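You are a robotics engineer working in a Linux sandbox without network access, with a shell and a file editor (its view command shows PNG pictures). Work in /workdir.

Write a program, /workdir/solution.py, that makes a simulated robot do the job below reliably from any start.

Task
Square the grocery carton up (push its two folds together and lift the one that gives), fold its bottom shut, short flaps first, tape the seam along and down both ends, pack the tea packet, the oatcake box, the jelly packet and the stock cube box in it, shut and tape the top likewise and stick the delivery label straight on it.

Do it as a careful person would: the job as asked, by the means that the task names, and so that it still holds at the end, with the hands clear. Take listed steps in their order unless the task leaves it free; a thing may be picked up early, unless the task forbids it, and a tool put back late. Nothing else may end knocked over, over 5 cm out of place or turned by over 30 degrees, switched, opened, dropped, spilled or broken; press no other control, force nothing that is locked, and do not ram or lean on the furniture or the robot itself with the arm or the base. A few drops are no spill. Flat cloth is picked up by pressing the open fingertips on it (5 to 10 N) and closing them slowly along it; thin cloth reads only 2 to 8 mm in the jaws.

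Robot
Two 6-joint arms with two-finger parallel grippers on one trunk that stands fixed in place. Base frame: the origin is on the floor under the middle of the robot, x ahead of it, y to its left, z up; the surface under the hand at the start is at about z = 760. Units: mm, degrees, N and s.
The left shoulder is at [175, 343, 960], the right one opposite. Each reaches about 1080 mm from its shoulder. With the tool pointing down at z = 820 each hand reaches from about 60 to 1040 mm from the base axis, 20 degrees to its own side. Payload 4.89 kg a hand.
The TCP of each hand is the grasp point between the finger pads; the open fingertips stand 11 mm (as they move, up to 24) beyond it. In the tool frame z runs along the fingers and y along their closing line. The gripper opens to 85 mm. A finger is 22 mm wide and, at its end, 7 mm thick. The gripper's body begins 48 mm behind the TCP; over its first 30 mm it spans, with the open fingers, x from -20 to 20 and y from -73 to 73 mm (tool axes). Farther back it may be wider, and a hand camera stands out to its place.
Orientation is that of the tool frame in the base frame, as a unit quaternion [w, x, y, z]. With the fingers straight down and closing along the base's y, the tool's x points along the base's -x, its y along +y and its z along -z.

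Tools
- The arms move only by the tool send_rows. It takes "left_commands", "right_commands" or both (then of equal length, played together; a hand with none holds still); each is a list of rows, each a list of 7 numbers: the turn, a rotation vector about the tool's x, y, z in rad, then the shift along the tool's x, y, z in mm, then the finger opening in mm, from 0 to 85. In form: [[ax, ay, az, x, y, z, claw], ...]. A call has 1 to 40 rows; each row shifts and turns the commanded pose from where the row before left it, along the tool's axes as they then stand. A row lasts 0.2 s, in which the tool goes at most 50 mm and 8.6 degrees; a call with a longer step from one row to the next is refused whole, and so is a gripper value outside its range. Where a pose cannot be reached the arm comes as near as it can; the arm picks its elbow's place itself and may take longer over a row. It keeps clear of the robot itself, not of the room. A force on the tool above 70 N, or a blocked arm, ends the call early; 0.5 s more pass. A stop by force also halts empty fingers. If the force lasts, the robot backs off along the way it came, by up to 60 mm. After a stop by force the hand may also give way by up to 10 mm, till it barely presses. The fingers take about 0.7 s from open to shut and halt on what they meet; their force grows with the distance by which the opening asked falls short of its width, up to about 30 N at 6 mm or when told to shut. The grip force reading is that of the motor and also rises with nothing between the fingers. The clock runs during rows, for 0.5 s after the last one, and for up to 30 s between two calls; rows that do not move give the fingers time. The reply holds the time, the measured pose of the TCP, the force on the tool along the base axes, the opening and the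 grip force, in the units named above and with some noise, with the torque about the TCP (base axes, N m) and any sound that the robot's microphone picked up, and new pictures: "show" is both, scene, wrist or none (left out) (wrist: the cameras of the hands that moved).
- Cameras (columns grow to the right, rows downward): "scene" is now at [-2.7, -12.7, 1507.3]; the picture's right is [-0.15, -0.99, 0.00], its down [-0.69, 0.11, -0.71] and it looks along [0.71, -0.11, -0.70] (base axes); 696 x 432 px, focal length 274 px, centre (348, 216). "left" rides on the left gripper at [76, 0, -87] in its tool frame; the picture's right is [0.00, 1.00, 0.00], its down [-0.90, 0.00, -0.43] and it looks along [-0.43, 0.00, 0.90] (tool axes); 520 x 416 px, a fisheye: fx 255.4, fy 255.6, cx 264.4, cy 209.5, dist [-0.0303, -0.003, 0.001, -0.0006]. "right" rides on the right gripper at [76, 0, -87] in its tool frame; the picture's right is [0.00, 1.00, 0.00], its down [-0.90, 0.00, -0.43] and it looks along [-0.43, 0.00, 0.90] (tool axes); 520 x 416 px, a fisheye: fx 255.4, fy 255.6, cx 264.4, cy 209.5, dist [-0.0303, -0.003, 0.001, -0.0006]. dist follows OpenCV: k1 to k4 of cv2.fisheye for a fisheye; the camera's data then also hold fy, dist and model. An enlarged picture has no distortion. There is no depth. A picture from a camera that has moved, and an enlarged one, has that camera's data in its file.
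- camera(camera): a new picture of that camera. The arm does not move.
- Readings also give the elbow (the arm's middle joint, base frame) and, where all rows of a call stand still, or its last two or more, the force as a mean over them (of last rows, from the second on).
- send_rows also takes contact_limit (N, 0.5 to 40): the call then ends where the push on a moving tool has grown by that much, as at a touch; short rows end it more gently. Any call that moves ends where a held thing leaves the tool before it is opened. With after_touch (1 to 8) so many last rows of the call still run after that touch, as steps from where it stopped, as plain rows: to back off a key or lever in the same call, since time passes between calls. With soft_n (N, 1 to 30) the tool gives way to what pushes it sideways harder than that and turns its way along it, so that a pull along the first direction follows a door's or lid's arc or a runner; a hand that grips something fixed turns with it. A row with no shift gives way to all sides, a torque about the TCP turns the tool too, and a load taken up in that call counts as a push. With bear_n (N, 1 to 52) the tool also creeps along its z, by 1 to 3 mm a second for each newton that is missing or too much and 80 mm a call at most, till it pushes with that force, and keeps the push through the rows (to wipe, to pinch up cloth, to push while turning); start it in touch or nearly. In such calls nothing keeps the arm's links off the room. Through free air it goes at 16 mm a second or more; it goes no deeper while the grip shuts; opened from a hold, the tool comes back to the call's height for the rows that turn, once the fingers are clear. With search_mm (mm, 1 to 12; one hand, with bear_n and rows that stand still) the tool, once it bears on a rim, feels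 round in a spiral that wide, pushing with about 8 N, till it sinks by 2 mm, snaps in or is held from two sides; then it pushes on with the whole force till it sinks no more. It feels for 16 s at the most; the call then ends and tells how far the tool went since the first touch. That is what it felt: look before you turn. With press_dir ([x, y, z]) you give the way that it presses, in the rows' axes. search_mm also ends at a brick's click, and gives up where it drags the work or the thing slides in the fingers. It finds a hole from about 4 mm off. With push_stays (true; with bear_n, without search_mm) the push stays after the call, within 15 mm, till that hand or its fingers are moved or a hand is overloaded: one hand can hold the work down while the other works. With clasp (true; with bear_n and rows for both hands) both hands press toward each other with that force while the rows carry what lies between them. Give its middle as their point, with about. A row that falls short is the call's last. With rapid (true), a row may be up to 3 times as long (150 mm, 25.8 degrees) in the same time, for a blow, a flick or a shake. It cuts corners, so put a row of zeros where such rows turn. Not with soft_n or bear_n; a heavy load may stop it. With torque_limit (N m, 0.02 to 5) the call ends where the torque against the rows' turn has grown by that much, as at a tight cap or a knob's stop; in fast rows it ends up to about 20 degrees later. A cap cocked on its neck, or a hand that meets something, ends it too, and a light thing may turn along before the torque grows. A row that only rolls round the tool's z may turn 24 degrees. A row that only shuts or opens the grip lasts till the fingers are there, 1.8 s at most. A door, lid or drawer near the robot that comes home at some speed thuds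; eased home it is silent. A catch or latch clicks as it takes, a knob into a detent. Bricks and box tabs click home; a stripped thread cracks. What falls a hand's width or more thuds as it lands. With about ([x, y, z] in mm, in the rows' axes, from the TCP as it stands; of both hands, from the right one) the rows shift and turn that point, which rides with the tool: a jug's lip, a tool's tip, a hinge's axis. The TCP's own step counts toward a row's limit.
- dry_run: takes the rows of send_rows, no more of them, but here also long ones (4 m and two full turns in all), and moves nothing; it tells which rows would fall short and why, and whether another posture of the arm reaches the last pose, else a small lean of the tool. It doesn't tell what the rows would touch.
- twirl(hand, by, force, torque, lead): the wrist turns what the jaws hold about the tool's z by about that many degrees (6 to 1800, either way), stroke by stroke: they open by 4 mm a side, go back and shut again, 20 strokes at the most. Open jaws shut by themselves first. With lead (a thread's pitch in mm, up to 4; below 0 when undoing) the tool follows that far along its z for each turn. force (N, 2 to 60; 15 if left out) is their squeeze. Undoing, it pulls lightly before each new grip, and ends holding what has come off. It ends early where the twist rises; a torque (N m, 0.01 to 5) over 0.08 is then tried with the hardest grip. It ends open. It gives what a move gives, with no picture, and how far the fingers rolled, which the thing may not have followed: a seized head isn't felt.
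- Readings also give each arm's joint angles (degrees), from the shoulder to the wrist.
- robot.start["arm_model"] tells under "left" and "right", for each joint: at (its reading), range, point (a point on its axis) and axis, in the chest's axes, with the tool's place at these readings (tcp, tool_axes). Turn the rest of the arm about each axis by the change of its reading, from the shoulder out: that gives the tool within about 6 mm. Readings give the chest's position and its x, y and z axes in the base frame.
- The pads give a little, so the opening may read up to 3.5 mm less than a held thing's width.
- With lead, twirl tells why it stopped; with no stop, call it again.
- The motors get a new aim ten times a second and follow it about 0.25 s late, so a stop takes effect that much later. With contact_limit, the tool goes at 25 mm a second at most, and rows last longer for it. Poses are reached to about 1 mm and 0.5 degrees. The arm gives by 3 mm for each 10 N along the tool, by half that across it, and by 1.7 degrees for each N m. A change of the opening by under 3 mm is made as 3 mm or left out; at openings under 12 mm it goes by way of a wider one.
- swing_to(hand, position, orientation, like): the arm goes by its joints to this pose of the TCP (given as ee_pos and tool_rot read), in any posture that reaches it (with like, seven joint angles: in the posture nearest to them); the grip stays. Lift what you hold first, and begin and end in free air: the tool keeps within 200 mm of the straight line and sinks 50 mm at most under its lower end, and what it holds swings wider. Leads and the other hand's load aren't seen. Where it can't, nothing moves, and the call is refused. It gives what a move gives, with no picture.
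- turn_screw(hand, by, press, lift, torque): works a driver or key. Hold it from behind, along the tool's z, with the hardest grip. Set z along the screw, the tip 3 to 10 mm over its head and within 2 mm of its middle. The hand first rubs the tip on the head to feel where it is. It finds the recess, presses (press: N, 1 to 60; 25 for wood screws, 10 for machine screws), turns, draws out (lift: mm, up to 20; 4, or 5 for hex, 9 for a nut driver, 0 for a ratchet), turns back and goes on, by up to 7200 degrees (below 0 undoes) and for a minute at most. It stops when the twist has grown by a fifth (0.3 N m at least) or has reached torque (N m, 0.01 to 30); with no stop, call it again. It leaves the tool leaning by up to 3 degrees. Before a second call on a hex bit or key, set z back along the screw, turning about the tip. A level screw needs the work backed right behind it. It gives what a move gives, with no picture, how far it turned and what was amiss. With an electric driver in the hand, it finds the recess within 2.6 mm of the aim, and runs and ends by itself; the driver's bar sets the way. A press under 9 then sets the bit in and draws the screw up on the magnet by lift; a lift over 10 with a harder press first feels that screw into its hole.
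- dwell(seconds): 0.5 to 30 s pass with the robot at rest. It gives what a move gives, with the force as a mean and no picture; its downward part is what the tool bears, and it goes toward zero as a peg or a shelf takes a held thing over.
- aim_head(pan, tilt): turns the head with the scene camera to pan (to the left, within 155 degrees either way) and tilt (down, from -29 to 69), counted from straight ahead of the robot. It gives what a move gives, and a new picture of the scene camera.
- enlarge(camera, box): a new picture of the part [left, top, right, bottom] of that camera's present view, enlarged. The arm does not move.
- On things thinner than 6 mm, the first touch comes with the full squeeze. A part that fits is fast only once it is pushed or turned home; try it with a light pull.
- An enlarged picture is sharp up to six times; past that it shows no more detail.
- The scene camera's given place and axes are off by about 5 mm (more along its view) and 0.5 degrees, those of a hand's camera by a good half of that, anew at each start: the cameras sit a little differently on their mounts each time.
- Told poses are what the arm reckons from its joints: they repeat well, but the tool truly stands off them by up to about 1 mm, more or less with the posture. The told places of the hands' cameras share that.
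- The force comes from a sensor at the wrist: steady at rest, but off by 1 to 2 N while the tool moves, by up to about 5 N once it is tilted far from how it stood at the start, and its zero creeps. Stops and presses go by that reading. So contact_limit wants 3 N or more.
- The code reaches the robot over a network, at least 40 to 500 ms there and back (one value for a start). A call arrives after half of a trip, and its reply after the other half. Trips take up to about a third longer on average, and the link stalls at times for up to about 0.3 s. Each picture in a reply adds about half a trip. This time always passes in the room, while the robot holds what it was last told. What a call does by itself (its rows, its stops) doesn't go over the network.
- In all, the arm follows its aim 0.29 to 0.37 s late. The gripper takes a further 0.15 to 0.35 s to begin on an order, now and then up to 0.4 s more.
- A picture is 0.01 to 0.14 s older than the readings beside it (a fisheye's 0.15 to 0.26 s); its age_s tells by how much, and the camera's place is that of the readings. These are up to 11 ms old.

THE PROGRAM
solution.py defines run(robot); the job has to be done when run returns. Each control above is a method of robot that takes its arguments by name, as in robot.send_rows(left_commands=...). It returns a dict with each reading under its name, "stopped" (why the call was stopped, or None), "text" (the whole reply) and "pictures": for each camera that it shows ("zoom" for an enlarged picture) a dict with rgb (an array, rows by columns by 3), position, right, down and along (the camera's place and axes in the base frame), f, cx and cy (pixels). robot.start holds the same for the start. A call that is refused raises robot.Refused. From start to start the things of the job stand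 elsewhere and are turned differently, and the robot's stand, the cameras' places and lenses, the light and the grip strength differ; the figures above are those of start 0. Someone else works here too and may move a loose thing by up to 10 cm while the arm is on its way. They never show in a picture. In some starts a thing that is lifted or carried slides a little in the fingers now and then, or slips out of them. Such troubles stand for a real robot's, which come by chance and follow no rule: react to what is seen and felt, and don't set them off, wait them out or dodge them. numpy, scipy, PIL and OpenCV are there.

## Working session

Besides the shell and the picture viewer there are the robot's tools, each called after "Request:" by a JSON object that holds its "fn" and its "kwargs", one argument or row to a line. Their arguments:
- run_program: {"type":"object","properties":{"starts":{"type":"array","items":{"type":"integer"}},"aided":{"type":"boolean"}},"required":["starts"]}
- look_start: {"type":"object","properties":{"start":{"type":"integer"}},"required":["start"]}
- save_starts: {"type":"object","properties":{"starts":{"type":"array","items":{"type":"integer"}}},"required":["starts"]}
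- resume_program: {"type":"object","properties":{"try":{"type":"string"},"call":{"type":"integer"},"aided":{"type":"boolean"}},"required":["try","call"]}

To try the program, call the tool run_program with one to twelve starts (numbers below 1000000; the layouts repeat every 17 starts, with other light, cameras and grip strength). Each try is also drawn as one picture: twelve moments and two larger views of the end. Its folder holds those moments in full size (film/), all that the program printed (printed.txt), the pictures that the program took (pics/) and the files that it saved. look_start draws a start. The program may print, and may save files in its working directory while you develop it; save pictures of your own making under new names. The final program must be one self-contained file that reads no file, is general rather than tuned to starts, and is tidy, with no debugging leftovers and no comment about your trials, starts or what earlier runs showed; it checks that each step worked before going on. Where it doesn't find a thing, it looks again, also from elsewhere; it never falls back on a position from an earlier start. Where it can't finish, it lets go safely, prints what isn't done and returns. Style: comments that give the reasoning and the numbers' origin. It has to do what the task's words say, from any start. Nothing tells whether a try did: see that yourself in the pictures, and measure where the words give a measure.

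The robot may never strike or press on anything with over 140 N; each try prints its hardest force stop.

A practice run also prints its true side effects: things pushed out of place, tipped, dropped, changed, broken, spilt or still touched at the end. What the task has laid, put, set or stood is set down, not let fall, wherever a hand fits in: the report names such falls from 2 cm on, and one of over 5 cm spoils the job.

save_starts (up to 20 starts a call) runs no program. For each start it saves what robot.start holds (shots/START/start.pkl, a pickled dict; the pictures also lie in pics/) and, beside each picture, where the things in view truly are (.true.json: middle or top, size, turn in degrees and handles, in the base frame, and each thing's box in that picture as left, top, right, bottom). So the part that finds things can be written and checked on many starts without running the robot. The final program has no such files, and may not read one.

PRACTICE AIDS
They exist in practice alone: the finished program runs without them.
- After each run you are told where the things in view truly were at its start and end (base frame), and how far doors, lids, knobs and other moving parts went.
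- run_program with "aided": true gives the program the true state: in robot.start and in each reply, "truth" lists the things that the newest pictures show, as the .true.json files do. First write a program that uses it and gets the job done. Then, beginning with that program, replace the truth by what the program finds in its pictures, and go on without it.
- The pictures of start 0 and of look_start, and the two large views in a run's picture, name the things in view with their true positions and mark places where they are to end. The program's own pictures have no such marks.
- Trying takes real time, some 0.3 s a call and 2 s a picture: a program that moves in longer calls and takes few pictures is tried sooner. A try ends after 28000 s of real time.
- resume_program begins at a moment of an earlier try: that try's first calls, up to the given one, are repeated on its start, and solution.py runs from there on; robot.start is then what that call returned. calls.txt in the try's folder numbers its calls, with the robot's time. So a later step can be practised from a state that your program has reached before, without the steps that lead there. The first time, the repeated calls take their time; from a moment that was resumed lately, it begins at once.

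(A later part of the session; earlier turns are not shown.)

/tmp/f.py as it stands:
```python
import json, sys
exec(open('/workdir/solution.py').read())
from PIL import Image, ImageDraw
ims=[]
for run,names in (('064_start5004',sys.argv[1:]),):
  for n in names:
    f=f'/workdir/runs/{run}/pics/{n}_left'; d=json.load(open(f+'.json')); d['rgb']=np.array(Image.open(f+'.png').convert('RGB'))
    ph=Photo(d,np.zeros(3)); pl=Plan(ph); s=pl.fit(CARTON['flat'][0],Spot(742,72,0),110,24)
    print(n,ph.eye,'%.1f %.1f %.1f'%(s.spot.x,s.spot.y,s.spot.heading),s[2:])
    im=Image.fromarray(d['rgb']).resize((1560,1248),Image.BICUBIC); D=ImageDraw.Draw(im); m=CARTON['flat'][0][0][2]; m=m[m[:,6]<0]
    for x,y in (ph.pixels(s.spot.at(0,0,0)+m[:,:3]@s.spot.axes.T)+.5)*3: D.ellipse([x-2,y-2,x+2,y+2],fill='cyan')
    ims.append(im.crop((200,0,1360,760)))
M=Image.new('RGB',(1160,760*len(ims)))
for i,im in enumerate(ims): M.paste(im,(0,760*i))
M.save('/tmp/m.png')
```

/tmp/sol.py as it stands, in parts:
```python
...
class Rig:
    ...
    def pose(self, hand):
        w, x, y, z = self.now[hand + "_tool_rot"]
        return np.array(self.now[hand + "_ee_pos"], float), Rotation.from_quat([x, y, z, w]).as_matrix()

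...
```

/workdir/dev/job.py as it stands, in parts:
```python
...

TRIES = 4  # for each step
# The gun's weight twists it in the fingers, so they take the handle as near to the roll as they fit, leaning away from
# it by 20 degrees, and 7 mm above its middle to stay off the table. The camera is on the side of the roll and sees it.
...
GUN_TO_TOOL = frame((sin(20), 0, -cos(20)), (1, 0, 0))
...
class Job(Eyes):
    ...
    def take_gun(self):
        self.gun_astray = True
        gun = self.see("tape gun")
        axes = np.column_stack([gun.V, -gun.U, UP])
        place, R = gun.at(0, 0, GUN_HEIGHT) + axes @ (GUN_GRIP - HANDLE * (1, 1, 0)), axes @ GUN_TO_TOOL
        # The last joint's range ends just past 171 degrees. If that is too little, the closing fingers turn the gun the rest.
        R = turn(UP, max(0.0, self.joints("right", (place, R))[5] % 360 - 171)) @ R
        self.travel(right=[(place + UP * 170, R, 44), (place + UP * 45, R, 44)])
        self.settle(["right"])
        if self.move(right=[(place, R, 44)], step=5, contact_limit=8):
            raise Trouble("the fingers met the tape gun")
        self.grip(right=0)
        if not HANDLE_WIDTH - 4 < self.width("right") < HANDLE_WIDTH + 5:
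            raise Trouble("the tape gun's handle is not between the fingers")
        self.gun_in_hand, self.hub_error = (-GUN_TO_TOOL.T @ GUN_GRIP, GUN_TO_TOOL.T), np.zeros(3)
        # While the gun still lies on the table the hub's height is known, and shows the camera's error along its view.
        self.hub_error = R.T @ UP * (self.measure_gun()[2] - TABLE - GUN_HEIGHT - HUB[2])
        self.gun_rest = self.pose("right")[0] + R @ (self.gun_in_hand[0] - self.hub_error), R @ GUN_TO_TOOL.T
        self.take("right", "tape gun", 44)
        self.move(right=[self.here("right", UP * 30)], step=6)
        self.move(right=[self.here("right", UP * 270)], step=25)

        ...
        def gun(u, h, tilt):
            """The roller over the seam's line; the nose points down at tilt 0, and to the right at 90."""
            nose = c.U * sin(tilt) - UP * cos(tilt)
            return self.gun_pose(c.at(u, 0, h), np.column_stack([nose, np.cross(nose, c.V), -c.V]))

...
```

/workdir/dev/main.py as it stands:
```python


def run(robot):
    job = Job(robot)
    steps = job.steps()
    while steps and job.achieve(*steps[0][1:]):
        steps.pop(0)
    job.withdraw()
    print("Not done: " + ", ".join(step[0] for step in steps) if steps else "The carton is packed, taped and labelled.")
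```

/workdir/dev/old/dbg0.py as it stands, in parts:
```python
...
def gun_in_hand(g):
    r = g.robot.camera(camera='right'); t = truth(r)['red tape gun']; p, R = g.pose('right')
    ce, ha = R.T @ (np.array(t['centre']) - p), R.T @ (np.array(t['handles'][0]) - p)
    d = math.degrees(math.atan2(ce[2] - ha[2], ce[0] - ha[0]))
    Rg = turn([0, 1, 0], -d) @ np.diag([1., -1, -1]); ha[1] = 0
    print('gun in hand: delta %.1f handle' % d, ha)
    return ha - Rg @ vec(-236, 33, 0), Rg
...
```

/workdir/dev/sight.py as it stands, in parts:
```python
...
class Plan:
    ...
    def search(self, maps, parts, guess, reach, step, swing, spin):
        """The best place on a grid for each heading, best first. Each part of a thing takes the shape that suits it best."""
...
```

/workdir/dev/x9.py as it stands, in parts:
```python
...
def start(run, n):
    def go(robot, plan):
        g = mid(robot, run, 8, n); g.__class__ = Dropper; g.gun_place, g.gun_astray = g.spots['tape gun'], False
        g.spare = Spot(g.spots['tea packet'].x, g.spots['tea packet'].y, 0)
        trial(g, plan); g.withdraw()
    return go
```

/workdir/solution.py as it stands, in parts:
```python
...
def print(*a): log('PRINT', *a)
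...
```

View /tmp/m.png

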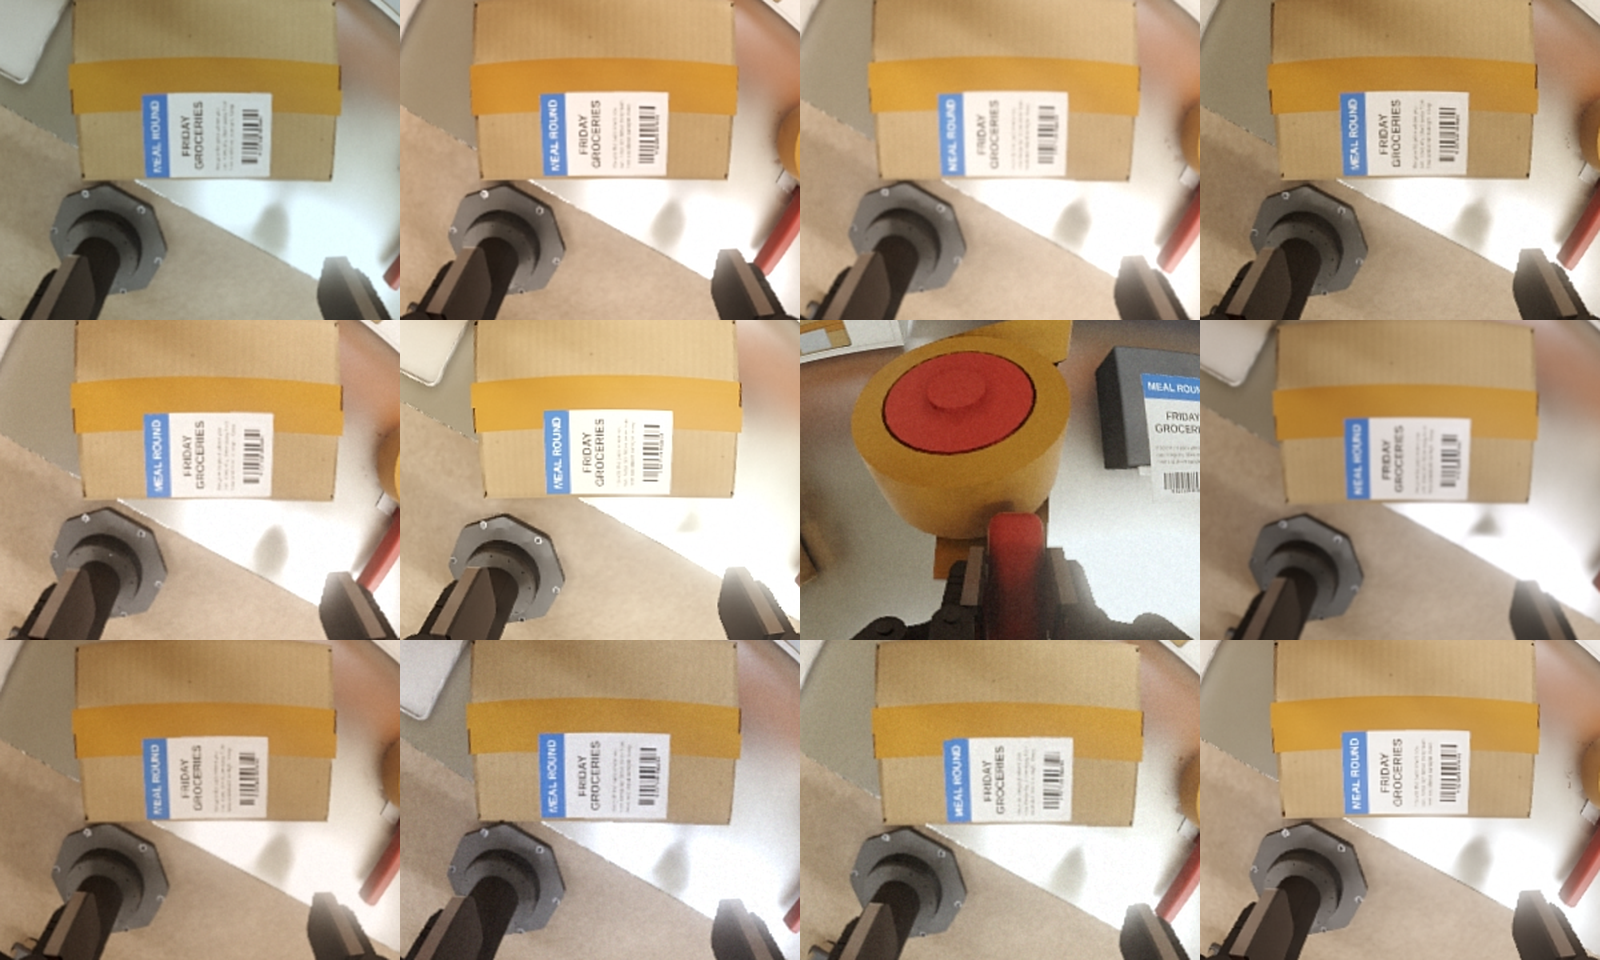

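View /workdir/runs/085_start799543/film.png

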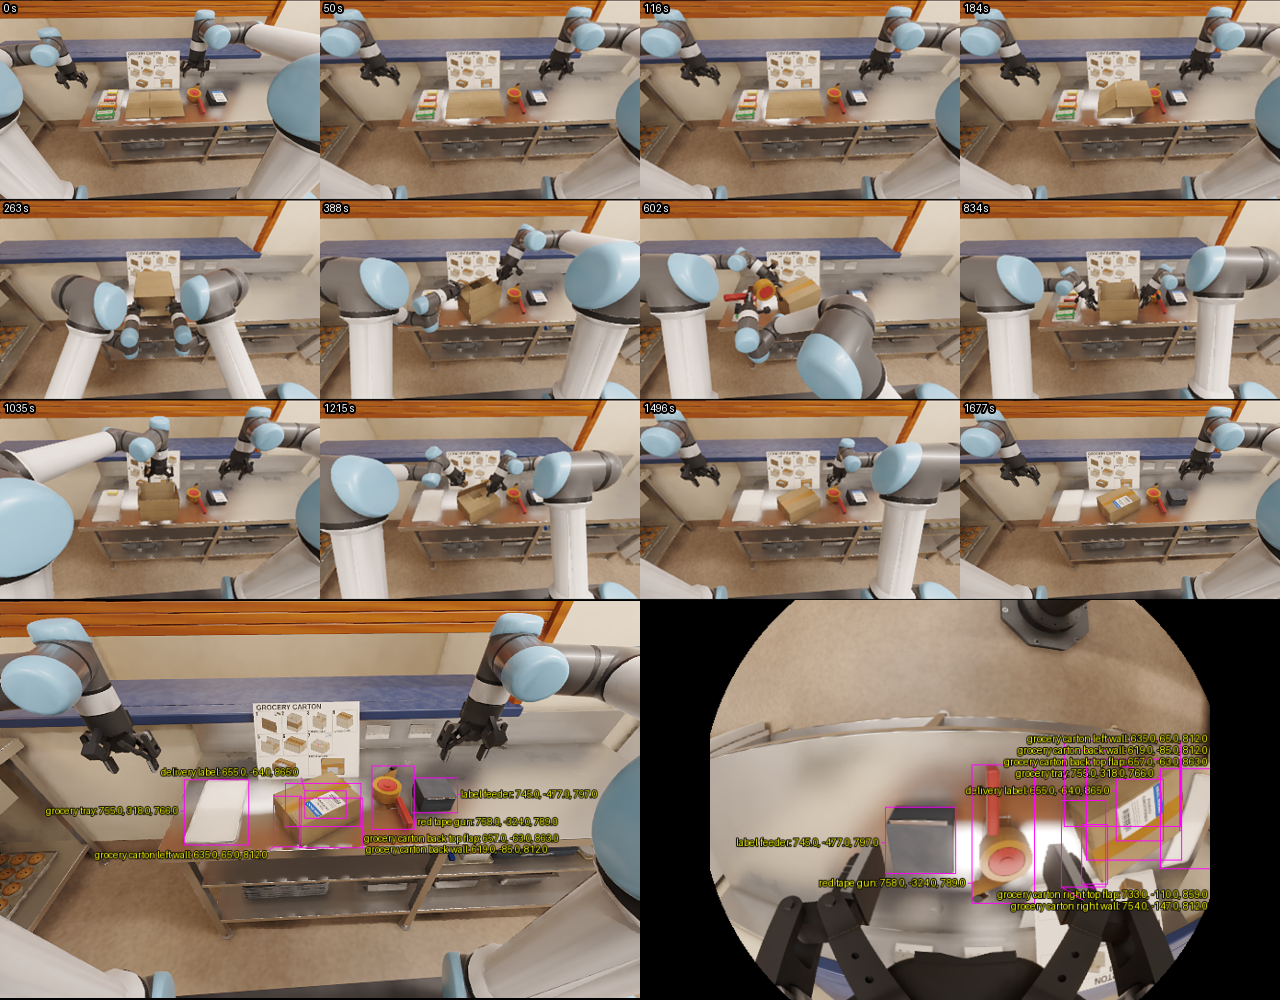

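```bash
cd /workdir/dev; python3 - <<'E'
s=open('job.py').read()
a='TRIES = 4  # for each step\n'
b='TRIES = 6  # for each step: a thing that turns or slips in the fingers may well do so more than once\n'
assert a in s; s=s.replace(a,b)
a='''        self.gun_rest = self.pose("right")[0] + R @ (self.gun_in_hand[0] - self.hub_error), R @ GUN_TO_TOOL.T
'''
b='''        # Closing fingers shift the gun by a look's error. Put back 2 mm farther from the feeder, it never creeps up to that.
        self.gun_rest = self.pose("right")[0] + R @ (self.gun_in_hand[0] - self.hub_error) - gun.U * 2, R @ GUN_TO_TOOL.T
'''
assert a in s; s=s.replace(a,b)
open('job.py','w').write(s)
E
cat sight.py
```

```text
# ---------------------------------------------------------------- finding things in a picture

# Hue (middle and half width, degrees), then the ranges of saturation and brightness. They are wide, since light, glare
# and colour cast vary, and the carton's inside tints all things brown: colour only tells things apart, edges place them.
COLOURS = {"board": (32, 16, (0.17, 0.9), (0.1, 1)),
           "red": (6, 14, (0.18, 1), (0.25, 1)),
           "tape": (37, 12, (0.2, 1), (0.25, 1)),
           "blue": (215, 25, (0.16, 1), (0.2, 1)),
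           "white": (0, 180, (0, 0.33), (0.5, 1)),
           "tea packet": (120, 35, (0.18, 1), (0.2, 1)),
           "oatcake box": (32, 10, (0.35, 1), (0.45, 1)),
           "jelly packet": (6, 13, (0.33, 1), (0.3, 1)),
           "stock cube box": (50, 13, (0.2, 0.9), (0.48, 1))}
DIRECTIONS = 12  # edges are told apart by their direction, in steps of 15 degrees


class Sighting(namedtuple("Sighting", "spot shapes edges colours")):
    """Where a thing seems to lie, the shapes of its parts, and how well its edges and its colours show there (0 to 1)."""

    @property
    def clear(self):
        """Even the weaker edges show as steps of 3 in Lab, just over a camera's grain, and each colour at most of its marks."""
        return self.edges > 1 / 3 and self.colours > 0.5

    @property
    def bold(self):
        """Clear, with steps of 11 in Lab all round. That is asked of the goods: one may pass for a part of another."""
        return self.clear and self.edges > 0.65


def line(a, b, count=12):
    """Marks along an edge: rows of place, direction and kind (-1 for an edge, else the number of a colour)."""
    a, b = vec(*a), vec(*b)
    return np.array([[*(a + (b - a) * (i + 0.5) / count), *unit(b - a), -1] for i in range(count)])


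def outline(u0, u1, v0, v1, h, count=12):
    corners = [(u0, v0, h), (u1, v0, h), (u1, v1, h), (u0, v1, h)]
    return np.vstack([line(corners[i - 1], corners[i], count) for i in range(4)])


def circle(u, v, h, radius, count=24):
    return np.array([[u + radius * cos(a), v + radius * sin(a), h, -sin(a), cos(a), 0, -1] for a in np.arange(count) * 360 / count])


def painted(colour, marks):
    """The same marks, asking for a colour there and not for an edge."""
    return np.column_stack([marks[:, :6], np.full(len(marks), list(COLOURS).index(colour))])


def likeness(hsv, colour):
    """1 within a colour's ranges, fading to 0 over 8 degrees of hue or 0.08 of saturation or brightness."""
    hue, spread, *ranges = COLOURS[colour]
    like = np.clip((spread + 4 - np.abs((hsv[..., 0] - hue + 180) % 360 - 180)) / 8, 0, 1) if spread < 180 else 1.0
    for channel, (low, high) in zip((1, 2), ranges):
        like = like * np.clip(1 + np.minimum(hsv[..., channel] - low, high - hsv[..., channel]) / 0.08, 0, 1)
    return like


class Photo:
    """A hand camera's picture with its fisheye model."""

    FINGERS = 240  # the open fingers hide the rows below this one
    CIRCLE = 255  # the radius at which the lens's image ends (px)

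    def __init__(self, picture, offset):
        self.rgb, self.lens = picture["rgb"], picture["dist"]
        self.eye = np.array(picture["position"], float) + offset
        self.axes = np.column_stack([picture["right"], picture["down"], picture["along"]])
        self.centre, self.focal = vec(picture["cx"], picture["cy"]), vec(picture["f"], picture["fy"])

    def pixels(self, points):
        ray = (points - self.eye) @ self.axes
        aside = np.hypot(ray[..., 0], ray[..., 1]) + 1e-9
        angle = np.arctan2(aside, ray[..., 2])
        bent = angle * np.polyval([*self.lens[::-1], 1], angle ** 2)
        return self.centre + self.focal * ray[..., :2] * (bent / aside)[..., None]

    def sample(self, points):
        """The colours at an array of points, and which of them are in clear view."""
        at = self.pixels(points).astype(np.float32)
        seen = (at[..., 1] > 2) & (at[..., 1] < self.FINGERS) & (np.linalg.norm(at - self.centre, axis=-1) < self.CIRCLE)
        return cv2.remap(self.rgb.astype(np.float32) / 255, at, None, cv2.INTER_LINEAR, borderMode=cv2.BORDER_REPLICATE), seen


class Plan:
    """A photo redrawn as if the camera looked straight down, where moving a thing on the table only shifts its marks.

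    It holds one map for each direction of an edge and one for each colour, all from 0 to 1.
    """

    FOCAL, HALF = 330.0, 400  # px: a little finer than the photo, and 50 degrees to each side
    UNSEEN = 0.3  # what is out of view neither draws a fit nor repels it

    def __init__(self, photo):
        self.photo, self.eye = photo, photo.eye
        x, y = np.meshgrid(*[np.arange(-self.HALF, self.HALF + 1) / self.FOCAL] * 2)
        rgb, seen = photo.sample(self.eye + np.dstack([x, y, -np.ones_like(x)]))
        self.seen = cv2.erode(seen.astype(np.uint8), np.ones((7, 7)), borderValue=0) > 0
        # Shade changes lightness but hardly the tint, so the tint counts double.
        lab = cv2.cvtColor(rgb, cv2.COLOR_RGB2Lab) * np.float32([1, 2, 2])
        x, y = np.meshgrid(*[np.arange(-9.0, 10)] * 2)
        maps = []
        for angle in np.arange(DIRECTIONS) * 180 / DIRECTIONS:
            along, across = x * cos(angle) + y * sin(angle), y * cos(angle) - x * sin(angle)
            # The slope across the edge, smoothed over 4 px along it and over a camera's blur across it.
            kernel = across * np.exp(-(along / 4) ** 2 / 2 - (across / 1.3) ** 2 / 2)
            step = np.linalg.norm(cv2.filter2D(lab, -1, kernel * 2 / np.abs(kernel).sum()), axis=2)
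            # A faint edge (a step of 6) counts half as much as the strongest, so that no single one decides.
            maps.append(step / (step + 6))
        hsv = cv2.cvtColor(cv2.GaussianBlur(rgb, (0, 0), 1.5), cv2.COLOR_RGB2HSV)
        maps += [likeness(hsv, colour) for colour in COLOURS]
        self.sharp = np.where(self.seen, np.array(maps, np.float32), np.float32(self.UNSEEN))
        self.broad = np.array([cv2.dilate(m, np.ones((5, 5))) for m in self.sharp[:DIRECTIONS]] + list(self.sharp[DIRECTIONS:]))

    def lookup(self, marks, spot, shifts):
        """Map, row and column of each mark, for each shift of the spot along the base's x and y."""
        ray = spot.at(0, 0, 0) + marks[:, :3] @ spot.axes.T - self.eye
        way = marks[:, 3:6] @ spot.axes.T
        scale = self.FOCAL / np.maximum(-ray[:, 2], 20)
        flat = way[:, :2] + ray[:, :2] * (way[:, 2] * scale / self.FOCAL)[:, None]
        direction = np.rint(np.arctan2(flat[:, 1], flat[:, 0]) / math.pi * DIRECTIONS).astype(int) % DIRECTIONS
        column, row = (np.clip(np.rint((ray[:, i] + shifts[:, None]) * scale).astype(int) + self.HALF, 0, 2 * self.HALF) for i in (0, 1))
        return np.where(marks[:, 6] < 0, direction, DIRECTIONS + marks[:, 6].astype(int)), row[:, None], column[None]

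    def search(self, maps, parts, guess, reach, step, swing, spin):
        """The best place on a grid for each heading, best first. Each part of a thing takes the shape that suits it best."""
        shifts, found = np.arange(-math.ceil(reach / step), math.ceil(reach / step) + 1) * step, []
        for by in np.arange(-math.ceil(swing / spin), math.ceil(swing / spin) + 1) * spin:
            spot = guess.moved(by=by)
            scores = [np.array([maps[self.lookup(marks, spot, shifts)].sum(-1) for marks in part.values()]) for part in parts]
            total = sum(score.max(0) for score in scores)
            row, column = np.unravel_index(total.argmax(), total.shape)
            shapes = [list(part)[score[:, row, column].argmax()] for part, score in zip(parts, scores)]
            found.append((total.max(), Spot(spot.x + shifts[column], spot.y + shifts[row], spot.heading), shapes))
        return sorted(found, key=lambda f: -f[0])

    def fit(self, parts, guess, reach, swing):
        """Seek a thing (a list of parts, each a dict of shapes) within `reach` mm and `swing` degrees of a guess."""
        marks = np.vstack([next(iter(part.values())) for part in parts])
        # The first grid is as coarse as the broad maps allow: five pixels, also at the thing's far corners.
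        step = 5 * (self.eye[2] - TABLE - marks[:, 2].max()) / self.FOCAL
        spin = math.degrees(1.5 * step / np.abs(marks[:, :2]).max())
        few = [dict(list(part.items())[::2 if len(part) > 3 else 1]) for part in parts]
        rough = self.search(self.broad, few, guess, reach, step, swing, spin)[:4]
        best = max((self.search(self.sharp, parts, f[1], 1.5 * step, step / 4, spin, spin / 3)[0] for f in rough), key=lambda f: f[0])
        _, spot, shapes = self.search(self.sharp, parts, best[1], step / 3, step / 12, spin / 3, spin / 12)[0]
        return Sighting(spot, shapes, *self.judge(np.vstack([part[shape] for part, shape in zip(parts, shapes)]), spot))

    def judge(self, marks, spot):
        """How well the edges and the worst of the colours show at a spot; nothing counts unless half of it is in view."""
        index = self.lookup(marks, spot, np.zeros(1))
        value, seen, kind = self.sharp[index].ravel(), self.seen[index[1:]].ravel(), marks[:, 6]
        if min(seen[kind == k].mean() for k in set(kind)) < 0.5:
            return 0.0, 0.0
        # In a wrong place among straight-edged things many edges still match, so only the weakest third counts.
        edges = np.sort(value[seen & (kind < 0)])
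        return edges[:len(edges) // 3].mean(), min(value[seen & (kind == k)].mean() for k in set(kind) - {-1})


def find_hub(photo, hub, axes):
    """The middle of the tape gun's hub and the gun's axes, from the dark ring between the red hub and the roll.

    Between two fingers the gun can slide, and turn about their closing line only: four unknowns.
    """
    bearing, radius = np.arange(0, 2 * math.pi, 0.08)[:, None], np.arange(10, 64, 0.2)
    for _ in range(3):
        points = hub + np.dstack([radius * np.cos(bearing), radius * np.sin(bearing)]) @ axes[:, :2].T
        rgb, seen = photo.sample(points)
        hsv = cv2.cvtColor(cv2.blur(rgb, (5, 1)), cv2.COLOR_RGB2HSV)
        # Along each bearing, the ring is where it is darker than 3 mm (15 samples) farther in and farther out.
        inside, outside = np.roll(hsv, 15, 1), np.roll(hsv, -15, 1)
        ring = (np.minimum(inside, outside) - hsv)[..., 2] * likeness(inside, "red") * likeness(outside, "tape") * seen
        rays = (points[np.arange(len(ring)), ring.argmax(1)] - photo.eye)[ring.max(1) > 0.04]
        if len(rays) < len(ring) / 3:
            return None

        def misfit(x):
            middle, normal = hub + x[:3] - photo.eye, turn(axes[:, 1], x[3]) @ axes[:, 2]
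            return np.linalg.norm(rays * (middle @ normal / (rays @ normal))[:, None] - middle, axis=1) - HUB_RADIUS

        x = least_squares(misfit, np.zeros(4), loss="soft_l1", f_scale=0.3).x
        on_ring = np.sum(np.abs(misfit(x)) < 0.6)
        hub, axes = hub + x[:3], turn(axes[:, 1], x[3]) @ axes
    # A true fit has most bearings within a pixel or two of the ring.
    return (hub, axes) if on_ring > len(bearing) / 2 else None


def bare_stretch(photo, carton, track):
    """At how many of these places (u, h) on the carton's middle line there is no tape.

    Tape is redder than the board beside it: its share of green is a tenth less, in light, shade and gloss alike.
    The samples lie 8 mm or more from the seam and from the tape's borders.
    """
    across = [v * s for v in (8, 12, 16, 36, 40, 44) for s in (-1, 1)]
    rgb, _ = photo.sample(np.array([[carton.at(u, v, h) for v in across] for u, h in track]))
    tape, board = (part.sum(1)[:, 1] / part.sum(1)[:, 0] for part in np.split(rgb, 2, axis=1))
    return int(np.sum(tape > 0.96 * board))


# ---------------------------------------------------------------- what the things look like from above

def lying_carton(skews):
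    """The open-ended tube on its front wall, with its end walls at one of these angles; 2 degrees is flat."""
    def shape(skew):
        left, high, far = WIDTH * cos(skew) - LENGTH / 2, WIDTH * sin(skew) + 2 * BOARD, WALL / 2 + FLAP
        foot, right = -LENGTH / 2 - BOARD * sin(skew), left + LENGTH
        marks = [line((right - 1, -far, high), (right - 1, far, high), 20), line((foot, -far, BOARD), (foot, far, BOARD), 20),
                 painted("board", outline(left + 12, right - 12, 12 - far, far - 12, high, 6))]
        for s in (-1, 1):
            marks += [line((left, s * far, high), (right, s * far, high), 16),
                      line((foot, s * (far - 2), 2 * BOARD), (left, s * (far - 2), high), 8),
                      line((left, s * WALL / 2, high), (left, s * far, high), 5)]
        return np.vstack(marks)

    return [{skew: shape(skew) for skew in skews}]


def open_carton(end):
    """The carton with the four flaps of this end standing up: both borders of each flap's edge.

    These edges are so near the camera that a few millimetres of error in its height matter, so their height is fitted too.
    """
    def shape(high):
        u, v = LENGTH / 2, WIDTH / 2
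        marks = [painted("board", outline(-u, u, -v, v, high - 25, 6))]
        for s in (-1, 1):
            for k in (0, BOARD):
                marks += [line((-u, s * (v + k), high), (u, s * (v + k), high), 16),
                          line((s * (u + k), -v, high - BOARD), (s * (u + k), v, high - BOARD))]
        return np.vstack(marks)

    return [{error: shape(RIM[end] + FLAP + error) for error in range(-9, 10, 3)}]


def ajar_carton(end):
    """The carton with its two long flaps sprung back part of the way; 0 degrees is upright, 90 shut."""
    across = vec(LENGTH / 2 - 2, 0, 0)

    def flap(s, angle):
        up, out = vec(0, -s * sin(angle), cos(angle)), vec(0, s * cos(angle), sin(angle)) * BOARD
        crease = vec(0, s * (FLANK - BOARD / 2), RIM[end]) + out / 2
        tip, face = crease + up * FLAP, crease + up * 60
        return np.vstack([line(tip - across, tip + across), line(tip - out - across, tip - out + across),
                          line(crease - across, crease + across, 16), *[line(crease + k * across, tip + k * across, 10) for k in (-1, 1)],
                          painted("board", line(face - across * 0.8, face + across * 0.8, 8))])

    return [{angle: flap(s, angle) for angle in np.arange(24, 76, 1.5)} for s in (-1, 1)]


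def shut_carton(end):
    """The closed end, with the two borders of the tape or with the bare seam."""
    top = RIM[end] + BOARD / 2
    body = np.vstack([outline(1.5 - END, END - 1.5, -FLANK, FLANK, top, 16), painted("board", outline(-105, 105, -70, 70, top, 6))])
    return [{0: body}, {v: np.vstack([line((-END, s * v, top), (END, s * v, top)) for s in (-1, 1)]) for v in (TAPE / 2, 1.5)}]


def carton_on_side():
    """The carton on its side, the open top towards the robot: a wall and its flap face up."""
    u, near, far, top = LENGTH / 2, -WALL / 2 - FLAP, WALL / 2 + BOARD / 2, 2 * FLANK
    return [{0: np.vstack([outline(-u - 1, u + 1, near, far, top, 16),
                           painted("board", outline(12 - u, u - 12, near + 12, far - 12, top, 6))])}]


def packet(name, floor, sizes=None):
    """One of the goods, flat or with these sizes as it stands.

    Its top and its long sides have a white name panel, on the same share of each and off the middle; the rest is plain.
    Each shape has 64 marks for edges and 24 for its colour, so that their scores can be compared.
    """
    long, wide, high = sizes or GOODS[name]
    u, h = long / 2, floor + high

    def stripes(places):
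        return [painted(name, line((-0.9 * u, v, h), (0.9 * u, v, h), 24 // len(places))) for v in places]

    def plain(v):
        return np.vstack([outline(-u, u, -v, v, h, 16), *stripes(vec(-0.8, -0.25, 0.25, 0.8) * v)])

    def named(v):
        return np.vstack([outline(-u, u, -v, v, h, 10), outline(-0.92 * u, 0.92 * u, -0.33 * v, 0.74 * v, h, 6),
                          *stripes(vec(-0.88, -0.42, 0.87) * v)])

    faces = {0: plain(wide / 2), -1: named(-wide / 2), 1: named(wide / 2)}
    return [{k: faces[k] for k in ([0] if high > long else [-1, 1] if high > wide else faces)}]


def tape_gun():
    """The gun on its side, about the middle of its handle: a red hub in the roll of tape, and the handle's two sides."""
    u, v, h = HANDLE[1] - HUB[1], HUB[0] - HANDLE[0], GUN_HEIGHT + HUB[2]
    top = GUN_HEIGHT + HANDLE[2]
    return [{0: np.vstack([circle(u, v, h, HUB_RADIUS), circle(u, v, h, ROLL_RADIUS), painted("red", circle(u, v, h, 28, 10)),
                           painted("tape", circle(u, v, h, 46, 10)),
                           *[line((k, -60, top - 3), (k, 60, top - 3), 14) for k in (-HANDLE_WIDTH / 2, HANDLE_WIDTH / 2)]])}]


def fallen_gun():
    """The gun however it has come to rest, about the free end of its handle: that bar, its end, and the roll beyond it.

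    The handle may lean on something and so look larger, hence its width and the place of its end are left open.
    """
    u, v, h = HUB[1] - HANDLE[1], HUB[0] - HANDLE_END, GUN_HEIGHT + HANDLE[2]

    def bar(half):
        return np.vstack([*[line((k, 15, h), (k, 90, h), 16) for k in (-half, half)], painted("red", line((0, 15, h), (0, 90, h)))])

    def end(k):
        return np.vstack([line((-8, k, h), (8, k, h), 6), painted("red", line((-6, k + 5, h), (6, k + 5, h), 4))])

    def roll(side):
        """The quarter that is farthest from the handle's line, which the gun's steel plate doesn't hide from either side."""
        rim, ring = (np.roll(circle(side * u, v, h + 10, r, 48), 6 if side > 0 else 30, 0)[:12] for r in (ROLL_RADIUS, 46))
        return np.vstack([rim, painted("tape", ring)])

    band = [line((k, v - 45, h + 20), (k, v + 25, h + 20), 12 if k == 0 else 6) for k in (-TAPE / 2, TAPE / 2, 0)]
    return [{width: bar(width / 2) for width in (22, 28, 34, 40)}, {k: end(k) for k in range(-30, 16, 3)},
            {"hub up": roll(-1), "on edge": np.vstack([*band[:2], painted("tape", band[2])]), "plate up": roll(1)}]


def standing_gun():
    """The gun on its roller and its roll, about the place under the raised end of its handle. The parts are a fallen gun's."""
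    def at(u, along, across=HANDLE[1]):
        return (u, (along - HANDLE_END) * cos(STANDING) - (across - HANDLE[1]) * sin(STANDING),
                ROLLER - along * sin(STANDING) - across * cos(STANDING))

    def bar(u, count):
        return line(at(u, HANDLE_END + 15), at(u, HANDLE_END + 90), count)

    def band(u, count):
        """The tape on top of the roll, from where the handle no longer hides it, and on its last 30 mm to the roller."""
        top = [at(u, HUB[0] + ROLL_RADIUS * sin(a), HUB[1] - ROLL_RADIUS * cos(a)) for a in (-30, 10)]
        return np.vstack([line(*top, count), line(at(u, -30, 10), at(u, 0, 0), count)])

    half, back = HANDLE[2], HANDLE[1] + HANDLE_WIDTH / 2
    return [{2 * half: np.vstack([bar(-half, 16), bar(half, 16), painted("red", bar(0, 12))])},
            {0: line(at(-10, HANDLE_END, back), at(10, HANDLE_END, back), 8)},
            {"standing": np.vstack([band(-TAPE / 2, 6), band(TAPE / 2, 6), painted("tape", band(0, 6))])}]


def label(h, slopes=((0, 0),), overhang=0):
    """The label, its blue heading (from 90 mm on) towards +v and its other end at the height h.

    Held by that end, it starts at a slope and sags by a further angle, as a beam does under its own weight.
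    What overhangs the feeder is white on the white table, and has no edges to go by.
    """
    def shape(slope, sag):
        u, part = LABEL[0] / 2, np.arange(0.5, LABEL[1]) / LABEL[1]
        angles = np.radians(slope + sag * (1 - (1 - part) ** 3))
        spine = np.cumsum(np.column_stack([0 * part, np.cos(angles), -np.sin(angles)]), axis=0) + vec(0, -LABEL[1] / 2, h)

        def at(across, along):
            return spine[along] + vec(across, 0, 0)

        return np.vstack([*[line(at(-u, k), at(u, k), 10) for k in (0, 90, 113) if k >= overhang],
                          *[line(at(s * u, k), at(s * u, k + 28), 4) for s in (-1, 1) for k in range(overhang, 85, 28)],
                          *[painted("blue", line(at(-u, k), at(u, k), 6)) for k in (94, 109)],
                          *[painted("white", line(at(k, 30), at(k, 85), 6)) for k in (3 - u, u - 3)]])

    return [{slope: shape(*slope) for slope in slopes}]
```

```bash
cd /workdir/dev; cat fake.py | head -70; for f in core sizes sight eyes job main; do diff old/v9/$f.py $f.py; done
```

```text
import sys, pickle, json, glob, collections
src = ''.join(open('/workdir/dev/' + f).read() for f in ('core.py', 'sizes.py', 'sight.py', 'eyes.py', 'job.py', 'dbg.py')); exec(compile(src, 'sol', 'exec'))
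open('/tmp/sol.py', 'w').write(src)
def seg(a, b, r, name): return [(a + (b - a) * t, r, name) for t in np.linspace(0, 1, max(2, int(np.linalg.norm(b - a) / 20)))]
def body(A, q, op):
    p, R, P, _ = A.forward(q); z = R[:, 2]; wc = p - 242 * z
    lat = unit(P[4] - P[3]); d5 = unit(wc - P[4])
    s = seg(P[2], P[3], 40, 'fore') + seg(P[3] - lat * 15, P[4], 42, 'w1') + seg(P[4] - d5 * 15, wc, 42, 'w2') + seg(wc - z * 15, p - 135 * z, 39, 'w3')
    s += seg(P[2] - lat * 10, P[2] + lat * 135, 60, 'elbow')
    s += seg(P[1], P[2] + lat * 135, 48, 'upper') + seg(P[0], P[1], 62, 'shoulder')
    th = 46 * (1 - op / 85); ey, ez = 30.6 + 31.5 * cos(th) + 3.8 * sin(th), -86 + 31.5 * sin(th) - 3.8 * cos(th)
    dy, dz = ey + 6.1 * cos(th) - 47.1 * sin(th), ez + 6.1 * sin(th) + 47.1 * cos(th)
    for sy in (-1, 1):
        for sx in (-1, 1):
            s += [(p + R @ vec(sx * 8, sy * ey, ez), 8, 'knuckle'), (p + R @ vec(sx * 8, sy * dy, dz), 8, 'knuckle'), (p + R @ vec(sx * 8, sy * (dy + ey) / 2, (dz + ez) / 2), 8, 'knuckle'), (p + R @ vec(sx * 12, sy * 35, -90), 8, 'palm')]
        s += [(p + R @ vec(0, sy * (op / 2 + 5), -5), 8, 'finger')]
    for zz in (-98, -110): s += [(p + R @ vec(84, 0, zz), 14, 'cam'), (p + R @ vec(-42, 0, zz), 13, 'block')]
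    return s, p, R
def arr(b): return np.array([x[0] for x in b]), np.array([x[1] for x in b], float)
def gap(a, b):
    (Pa, ra), (Pb, rb) = arr(a), arr(b)
    D = np.linalg.norm(Pa[:, None] - Pb[None], axis=2) - ra[:, None] - rb[None]
    i, j = np.unravel_index(D.argmin(), D.shape); return D[i, j], a[i][2] + '-' + b[j][2]
def boxgap(b, spot, size, h0=0):
    P, r = arr(b); L = (P - spot.at(0, 0, h0 + size[2] / 2)) @ spot.axes
    D = np.linalg.norm(np.maximum(np.abs(L) - np.array(size) / 2, 0), axis=1) - r; i = D.argmin(); return D[i], b[i][2]
def gunbody(o, RG):
    s = seg(o + RG @ vec(-285, 33, 0), o + RG @ vec(-165, 33, 0), 17, 'handle') + [(o + RG @ vec(0, 0, c), 13, 'roller') for c in (-14, 14)]
    return s + [(o + RG @ vec(-106 + 42 * cos(a), 60 + 42 * sin(a), c), 13, 'roll') for a in range(0, 360, 30) for c in (-14, 14)]
class Fake:
    class Refused(Exception): pass
    def __init__(s, n):
        s.start = pickle.load(open(f'/workdir/shots/{n}/start.pkl', 'rb')); s.A = {h: Arm(s.start, h) for h in HANDS}
        s.q = {h: s.A[h].at.copy() for h in HANDS}; s.p = {h: s.A[h].forward(s.q[h])[:2] for h in HANDS}; s.op = dict(left=85, right=85); s.T = {}
        for f in glob.glob(f'/workdir/shots/{n}/pics/*.true.json'):
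            for t in json.load(open(f))['things']: s.T[t['name']] = t
        t = s.T['tea packet']['centre']; s.dx = 70 * (t[0] > 680); s.dy = 70 * (t[1] > 290)
        s.T.setdefault('red tape gun', dict(centre=[758, -327], handles=[[664, -344]], yaw=-1))
        s.bad = collections.OrderedDict(); s.calls = s.rows = 0; s.start = {**s.start, **s.reply()}
    def reply(s, stopped=None):
        r = dict(t=0, stopped=stopped, text='', pictures=dict(left=None, right=None))
        for h in HANDS:
            x, y, z, w = Rotation.from_matrix(s.p[h][1]).as_quat(); q = s.q[h]
            r.update({h + '_ee_pos': s.p[h][0], h + '_tool_rot': [w, x, y, z], h + '_ft_force': [0, 0, 0], h + '_joint angles': [q[0], q[1], 0, *q[2:]]})
            r[h + '_width'] = s.op[h] + 3 * bool(re.search('pack|pick', getattr(s, 'who', ''))) or (22 if 'gun' in getattr(s, 'who', '') else 3.6)
        return r
    def camera(s, camera): return s.reply()
    def flag(s, kind, val, what=''):
        k = (s.step, s.who, kind)
        if k not in s.bad or val < s.bad[k][0]: s.bad[k] = (val, what)
    def send_rows(s, left_commands=None, right_commands=None, contact_limit=None, **kw):
        s.who = caller(); C = {h: c for h, c in zip(HANDS, (left_commands, right_commands)) if c}; n = len(next(iter(C.values()))); s.calls += 1
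        stop = None
        if contact_limit and contact_limit <= 7:
            d = np.linalg.norm(next(iter(C.values()))[0][3:6])
            if n < 40 and 'label' not in s.who: n -= int((8 if 'clasp' in s.who or 'pack' in s.who else 4) / d + 0.5); stop = 'touch'
        for i in range(n):
            s.rows += 1
            for h, c in C.items():
                r = c[i]; p, R = s.p[h]
                assert np.linalg.norm(r[3:6]) <= 50 and np.linalg.norm(r[:3]) <= math.radians(8.6)
                s.p[h] = p + R @ np.array(r[3:6]), R @ Rotation.from_rotvec(r[:3]).as_matrix(); s.op[h] = r[6]
                q = s.A[h].follow(s.p[h], s.q[h])
                if q is None: s.flag(h + ' UNREACHABLE', -1, fmt(s.p[h][0])); continue
                if np.abs(q - s.q[h]).max() > 25: s.flag(h + ' jump', -np.abs(q - s.q[h]).max(), fmt(q))
                s.q[h] = q; m = np.minimum(q - s.A[h].range[:, 0], s.A[h].range[:, 1] - q)
                if q[2] < 28: s.flag(h + ' elbow', q[2])
                m[2] = 99
                if m.min() < 3: s.flag(h + ' limit', m.min(), fmt(q))
                if min(abs(q[4]), 180 - abs(q[4])) < 20: s.flag(h + ' singular', abs(q[4]))
184a185
>         on_ring = np.sum(np.abs(misfit(x)) < 0.6)
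186c187,188
<     return hub, axes
---
>     # A true fit has most bearings within a pixel or two of the ring.
>     return (hub, axes) if on_ring > len(bearing) / 2 else None
5c5
< TRIES = 4  # for each step
---
> TRIES = 6  # for each step: a thing that turns or slips in the fingers may well do so more than once
110c110
<         place, R, opening = self.taken[hand]
---
>         (place, R, opening), feel = self.taken[hand], 22
114,117c114,121
<             self.measure_gun()
<             place, R, _ = self.gun_pose(*self.gun_rest)
<         self.travel(**{hand: [(place + UP * 22, R)]}, step=25)
<         self.touch(hand, -UP * 30, 7)
---
>             # If that can't be seen, the hand feels its way down from where a hanging nose is still clear of the table.
>             try:
>                 self.measure_gun()
>                 place, R, _ = self.gun_pose(*self.gun_rest)
>             except Trouble:
>                 feel = 120
>         self.travel(**{hand: [(place + UP * feel, R)]}, step=25)
>         self.touch(hand, -UP * (feel + 8), 7)
119c123
<             self.gun_astray = False
---
>             self.gun_astray = feel > 22
455,456c459,462
<         photo, (p, R), (offset, tilt) = self.photo("right"), self.pose("right"), self.gun_in_hand
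<         seen = find_hub(photo, p + R @ (offset + tilt @ HUB), R @ tilt)
---
>         photo, (p, R) = self.photo("right"), self.pose("right")
>         # It can swing nose down by some 30 degrees, till its handle meets the palm. A fit finds it from 20 degrees off.
>         guesses = (R @ turn((0, 1, 0), -swung) @ GUN_TO_TOOL.T for swung in (20, 0, 40))
>         seen = next(filter(None, (find_hub(photo, p + axes @ (HUB - GUN_GRIP), axes) for axes in guesses)), None)
480c486,487
<         self.gun_rest = self.pose("right")[0] + R @ (self.gun_in_hand[0] - self.hub_error), R @ GUN_TO_TOOL.T
---
>         # Closing fingers shift the gun by a look's error. Put back 2 mm farther from the feeder, it never creeps up to that.
>         self.gun_rest = self.pose("right")[0] + R @ (self.gun_in_hand[0] - self.hub_error) - gun.U * 2, R @ GUN_TO_TOOL.T
```

```bash
cd /workdir/dev; timeout 550 python3 fake.py 0 1 7 9 2>&1 | cut -c1-170 | tail -60
```

```text
0 calls 397 rows 5017 work (698.5, -40.0, 30.0 deg)
1 calls 390 rows 4902 work (702.5, -40.0, 30.0 deg)
7 calls 390 rows 4927 work (742.0, -40.0, 30.0 deg)
9 calls 390 rows 4931 work (742.0, -40.0, 30.0 deg)
scan:104<survey:993                        left elbow             27  [0, 1, 7, 9]
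scan:104<survey:997                        right elbow            27  [0, 1, 7, 9]
touch:295<open_tube:1036                   right gun2              4 knuckle [0, 1]
touch:295<open_tube:1040                   right gun2              5 knuckle [0, 1]
open_tube:1058<<module>:132                left goods             11 cam [0, 1]
open_tube:1065<<module>:132                left goods             11 cam [0, 1]
see_carton:825<<module>:132                left elbow             27  [0]
rest:771<overbend:1085                     left elbow             27  [0]
grip:290<take_gun:1344                     right handle           11 knuckle [0, 1, 7, 9]
take_gun:1353<tape:1458                    right table             8 roll [0, 1, 7, 9]
touch:295<put_back:985                     right table            -2 roll [0, 1, 7, 9]
open_tube:1034<<module>:132                right gun               5 knuckle [1]
open_tube:1034<<module>:132                right gun2              9 knuckle [1]
touch:295<open_tube:1036                   right gun               1 knuckle [1]
touch:295<open_tube:1040                   right gun               1 knuckle [1]
see_carton:825<<module>:132                look short flat       -15  [7, 9]
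see_carton:825<<module>:132                look short skewed     -60  [7, 9]
fold_flaps:1281<<module>:132               right elbow            27  [7, 9]
see_carton:825<is_packed:122               left elbow             21  [7, 9]
pick:1563<pack:1625                        left elbow             13  [7, 9]
touch:295<pick:1564                        left elbow             14  [7, 9]
grip:290<pick:1567                         left elbow             18  [7, 9]
pick:1574<pack:1625                        left elbow             16  [7, 9]
```

```bash
cd /workdir/dev; ./mk.sh core.py sizes.py sight.py eyes.py job.py main.py && mkdir -p old/v10 && cp core.py sizes.py sight.py eyes.py job.py main.py ../solution.py old/v10/; cd ..; python3 -m pyflakes solution.py 2>&1 | head; grep -nE "open\(|pickle|truth|log\(|run [0-9]|start [0-9]" solution.py; wc -l solution.py; awk 'length>140' solution.py | wc -l
python3 - <<'E'
import random,os,re
used={int(re.search(r'start(\d+)',d)[1]) for d in os.listdir('/workdir/runs') if 'start' in d}
random.seed(10)
out=[]
for lay in (4,5,11,14,15,8,1,7,9,13,16,0):
    while True:
        n=random.randrange(100000,999999)
        if n%17==lay and n not in used: out.append(n); break
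print(out)
E
```

```text
python3.13: No module named pyflakes
1716 solution.py
0
[613891, 541727, 793996, 274445, 357406, 577872, 737767, 973937, 543873, 305078, 969713, 602208]
```

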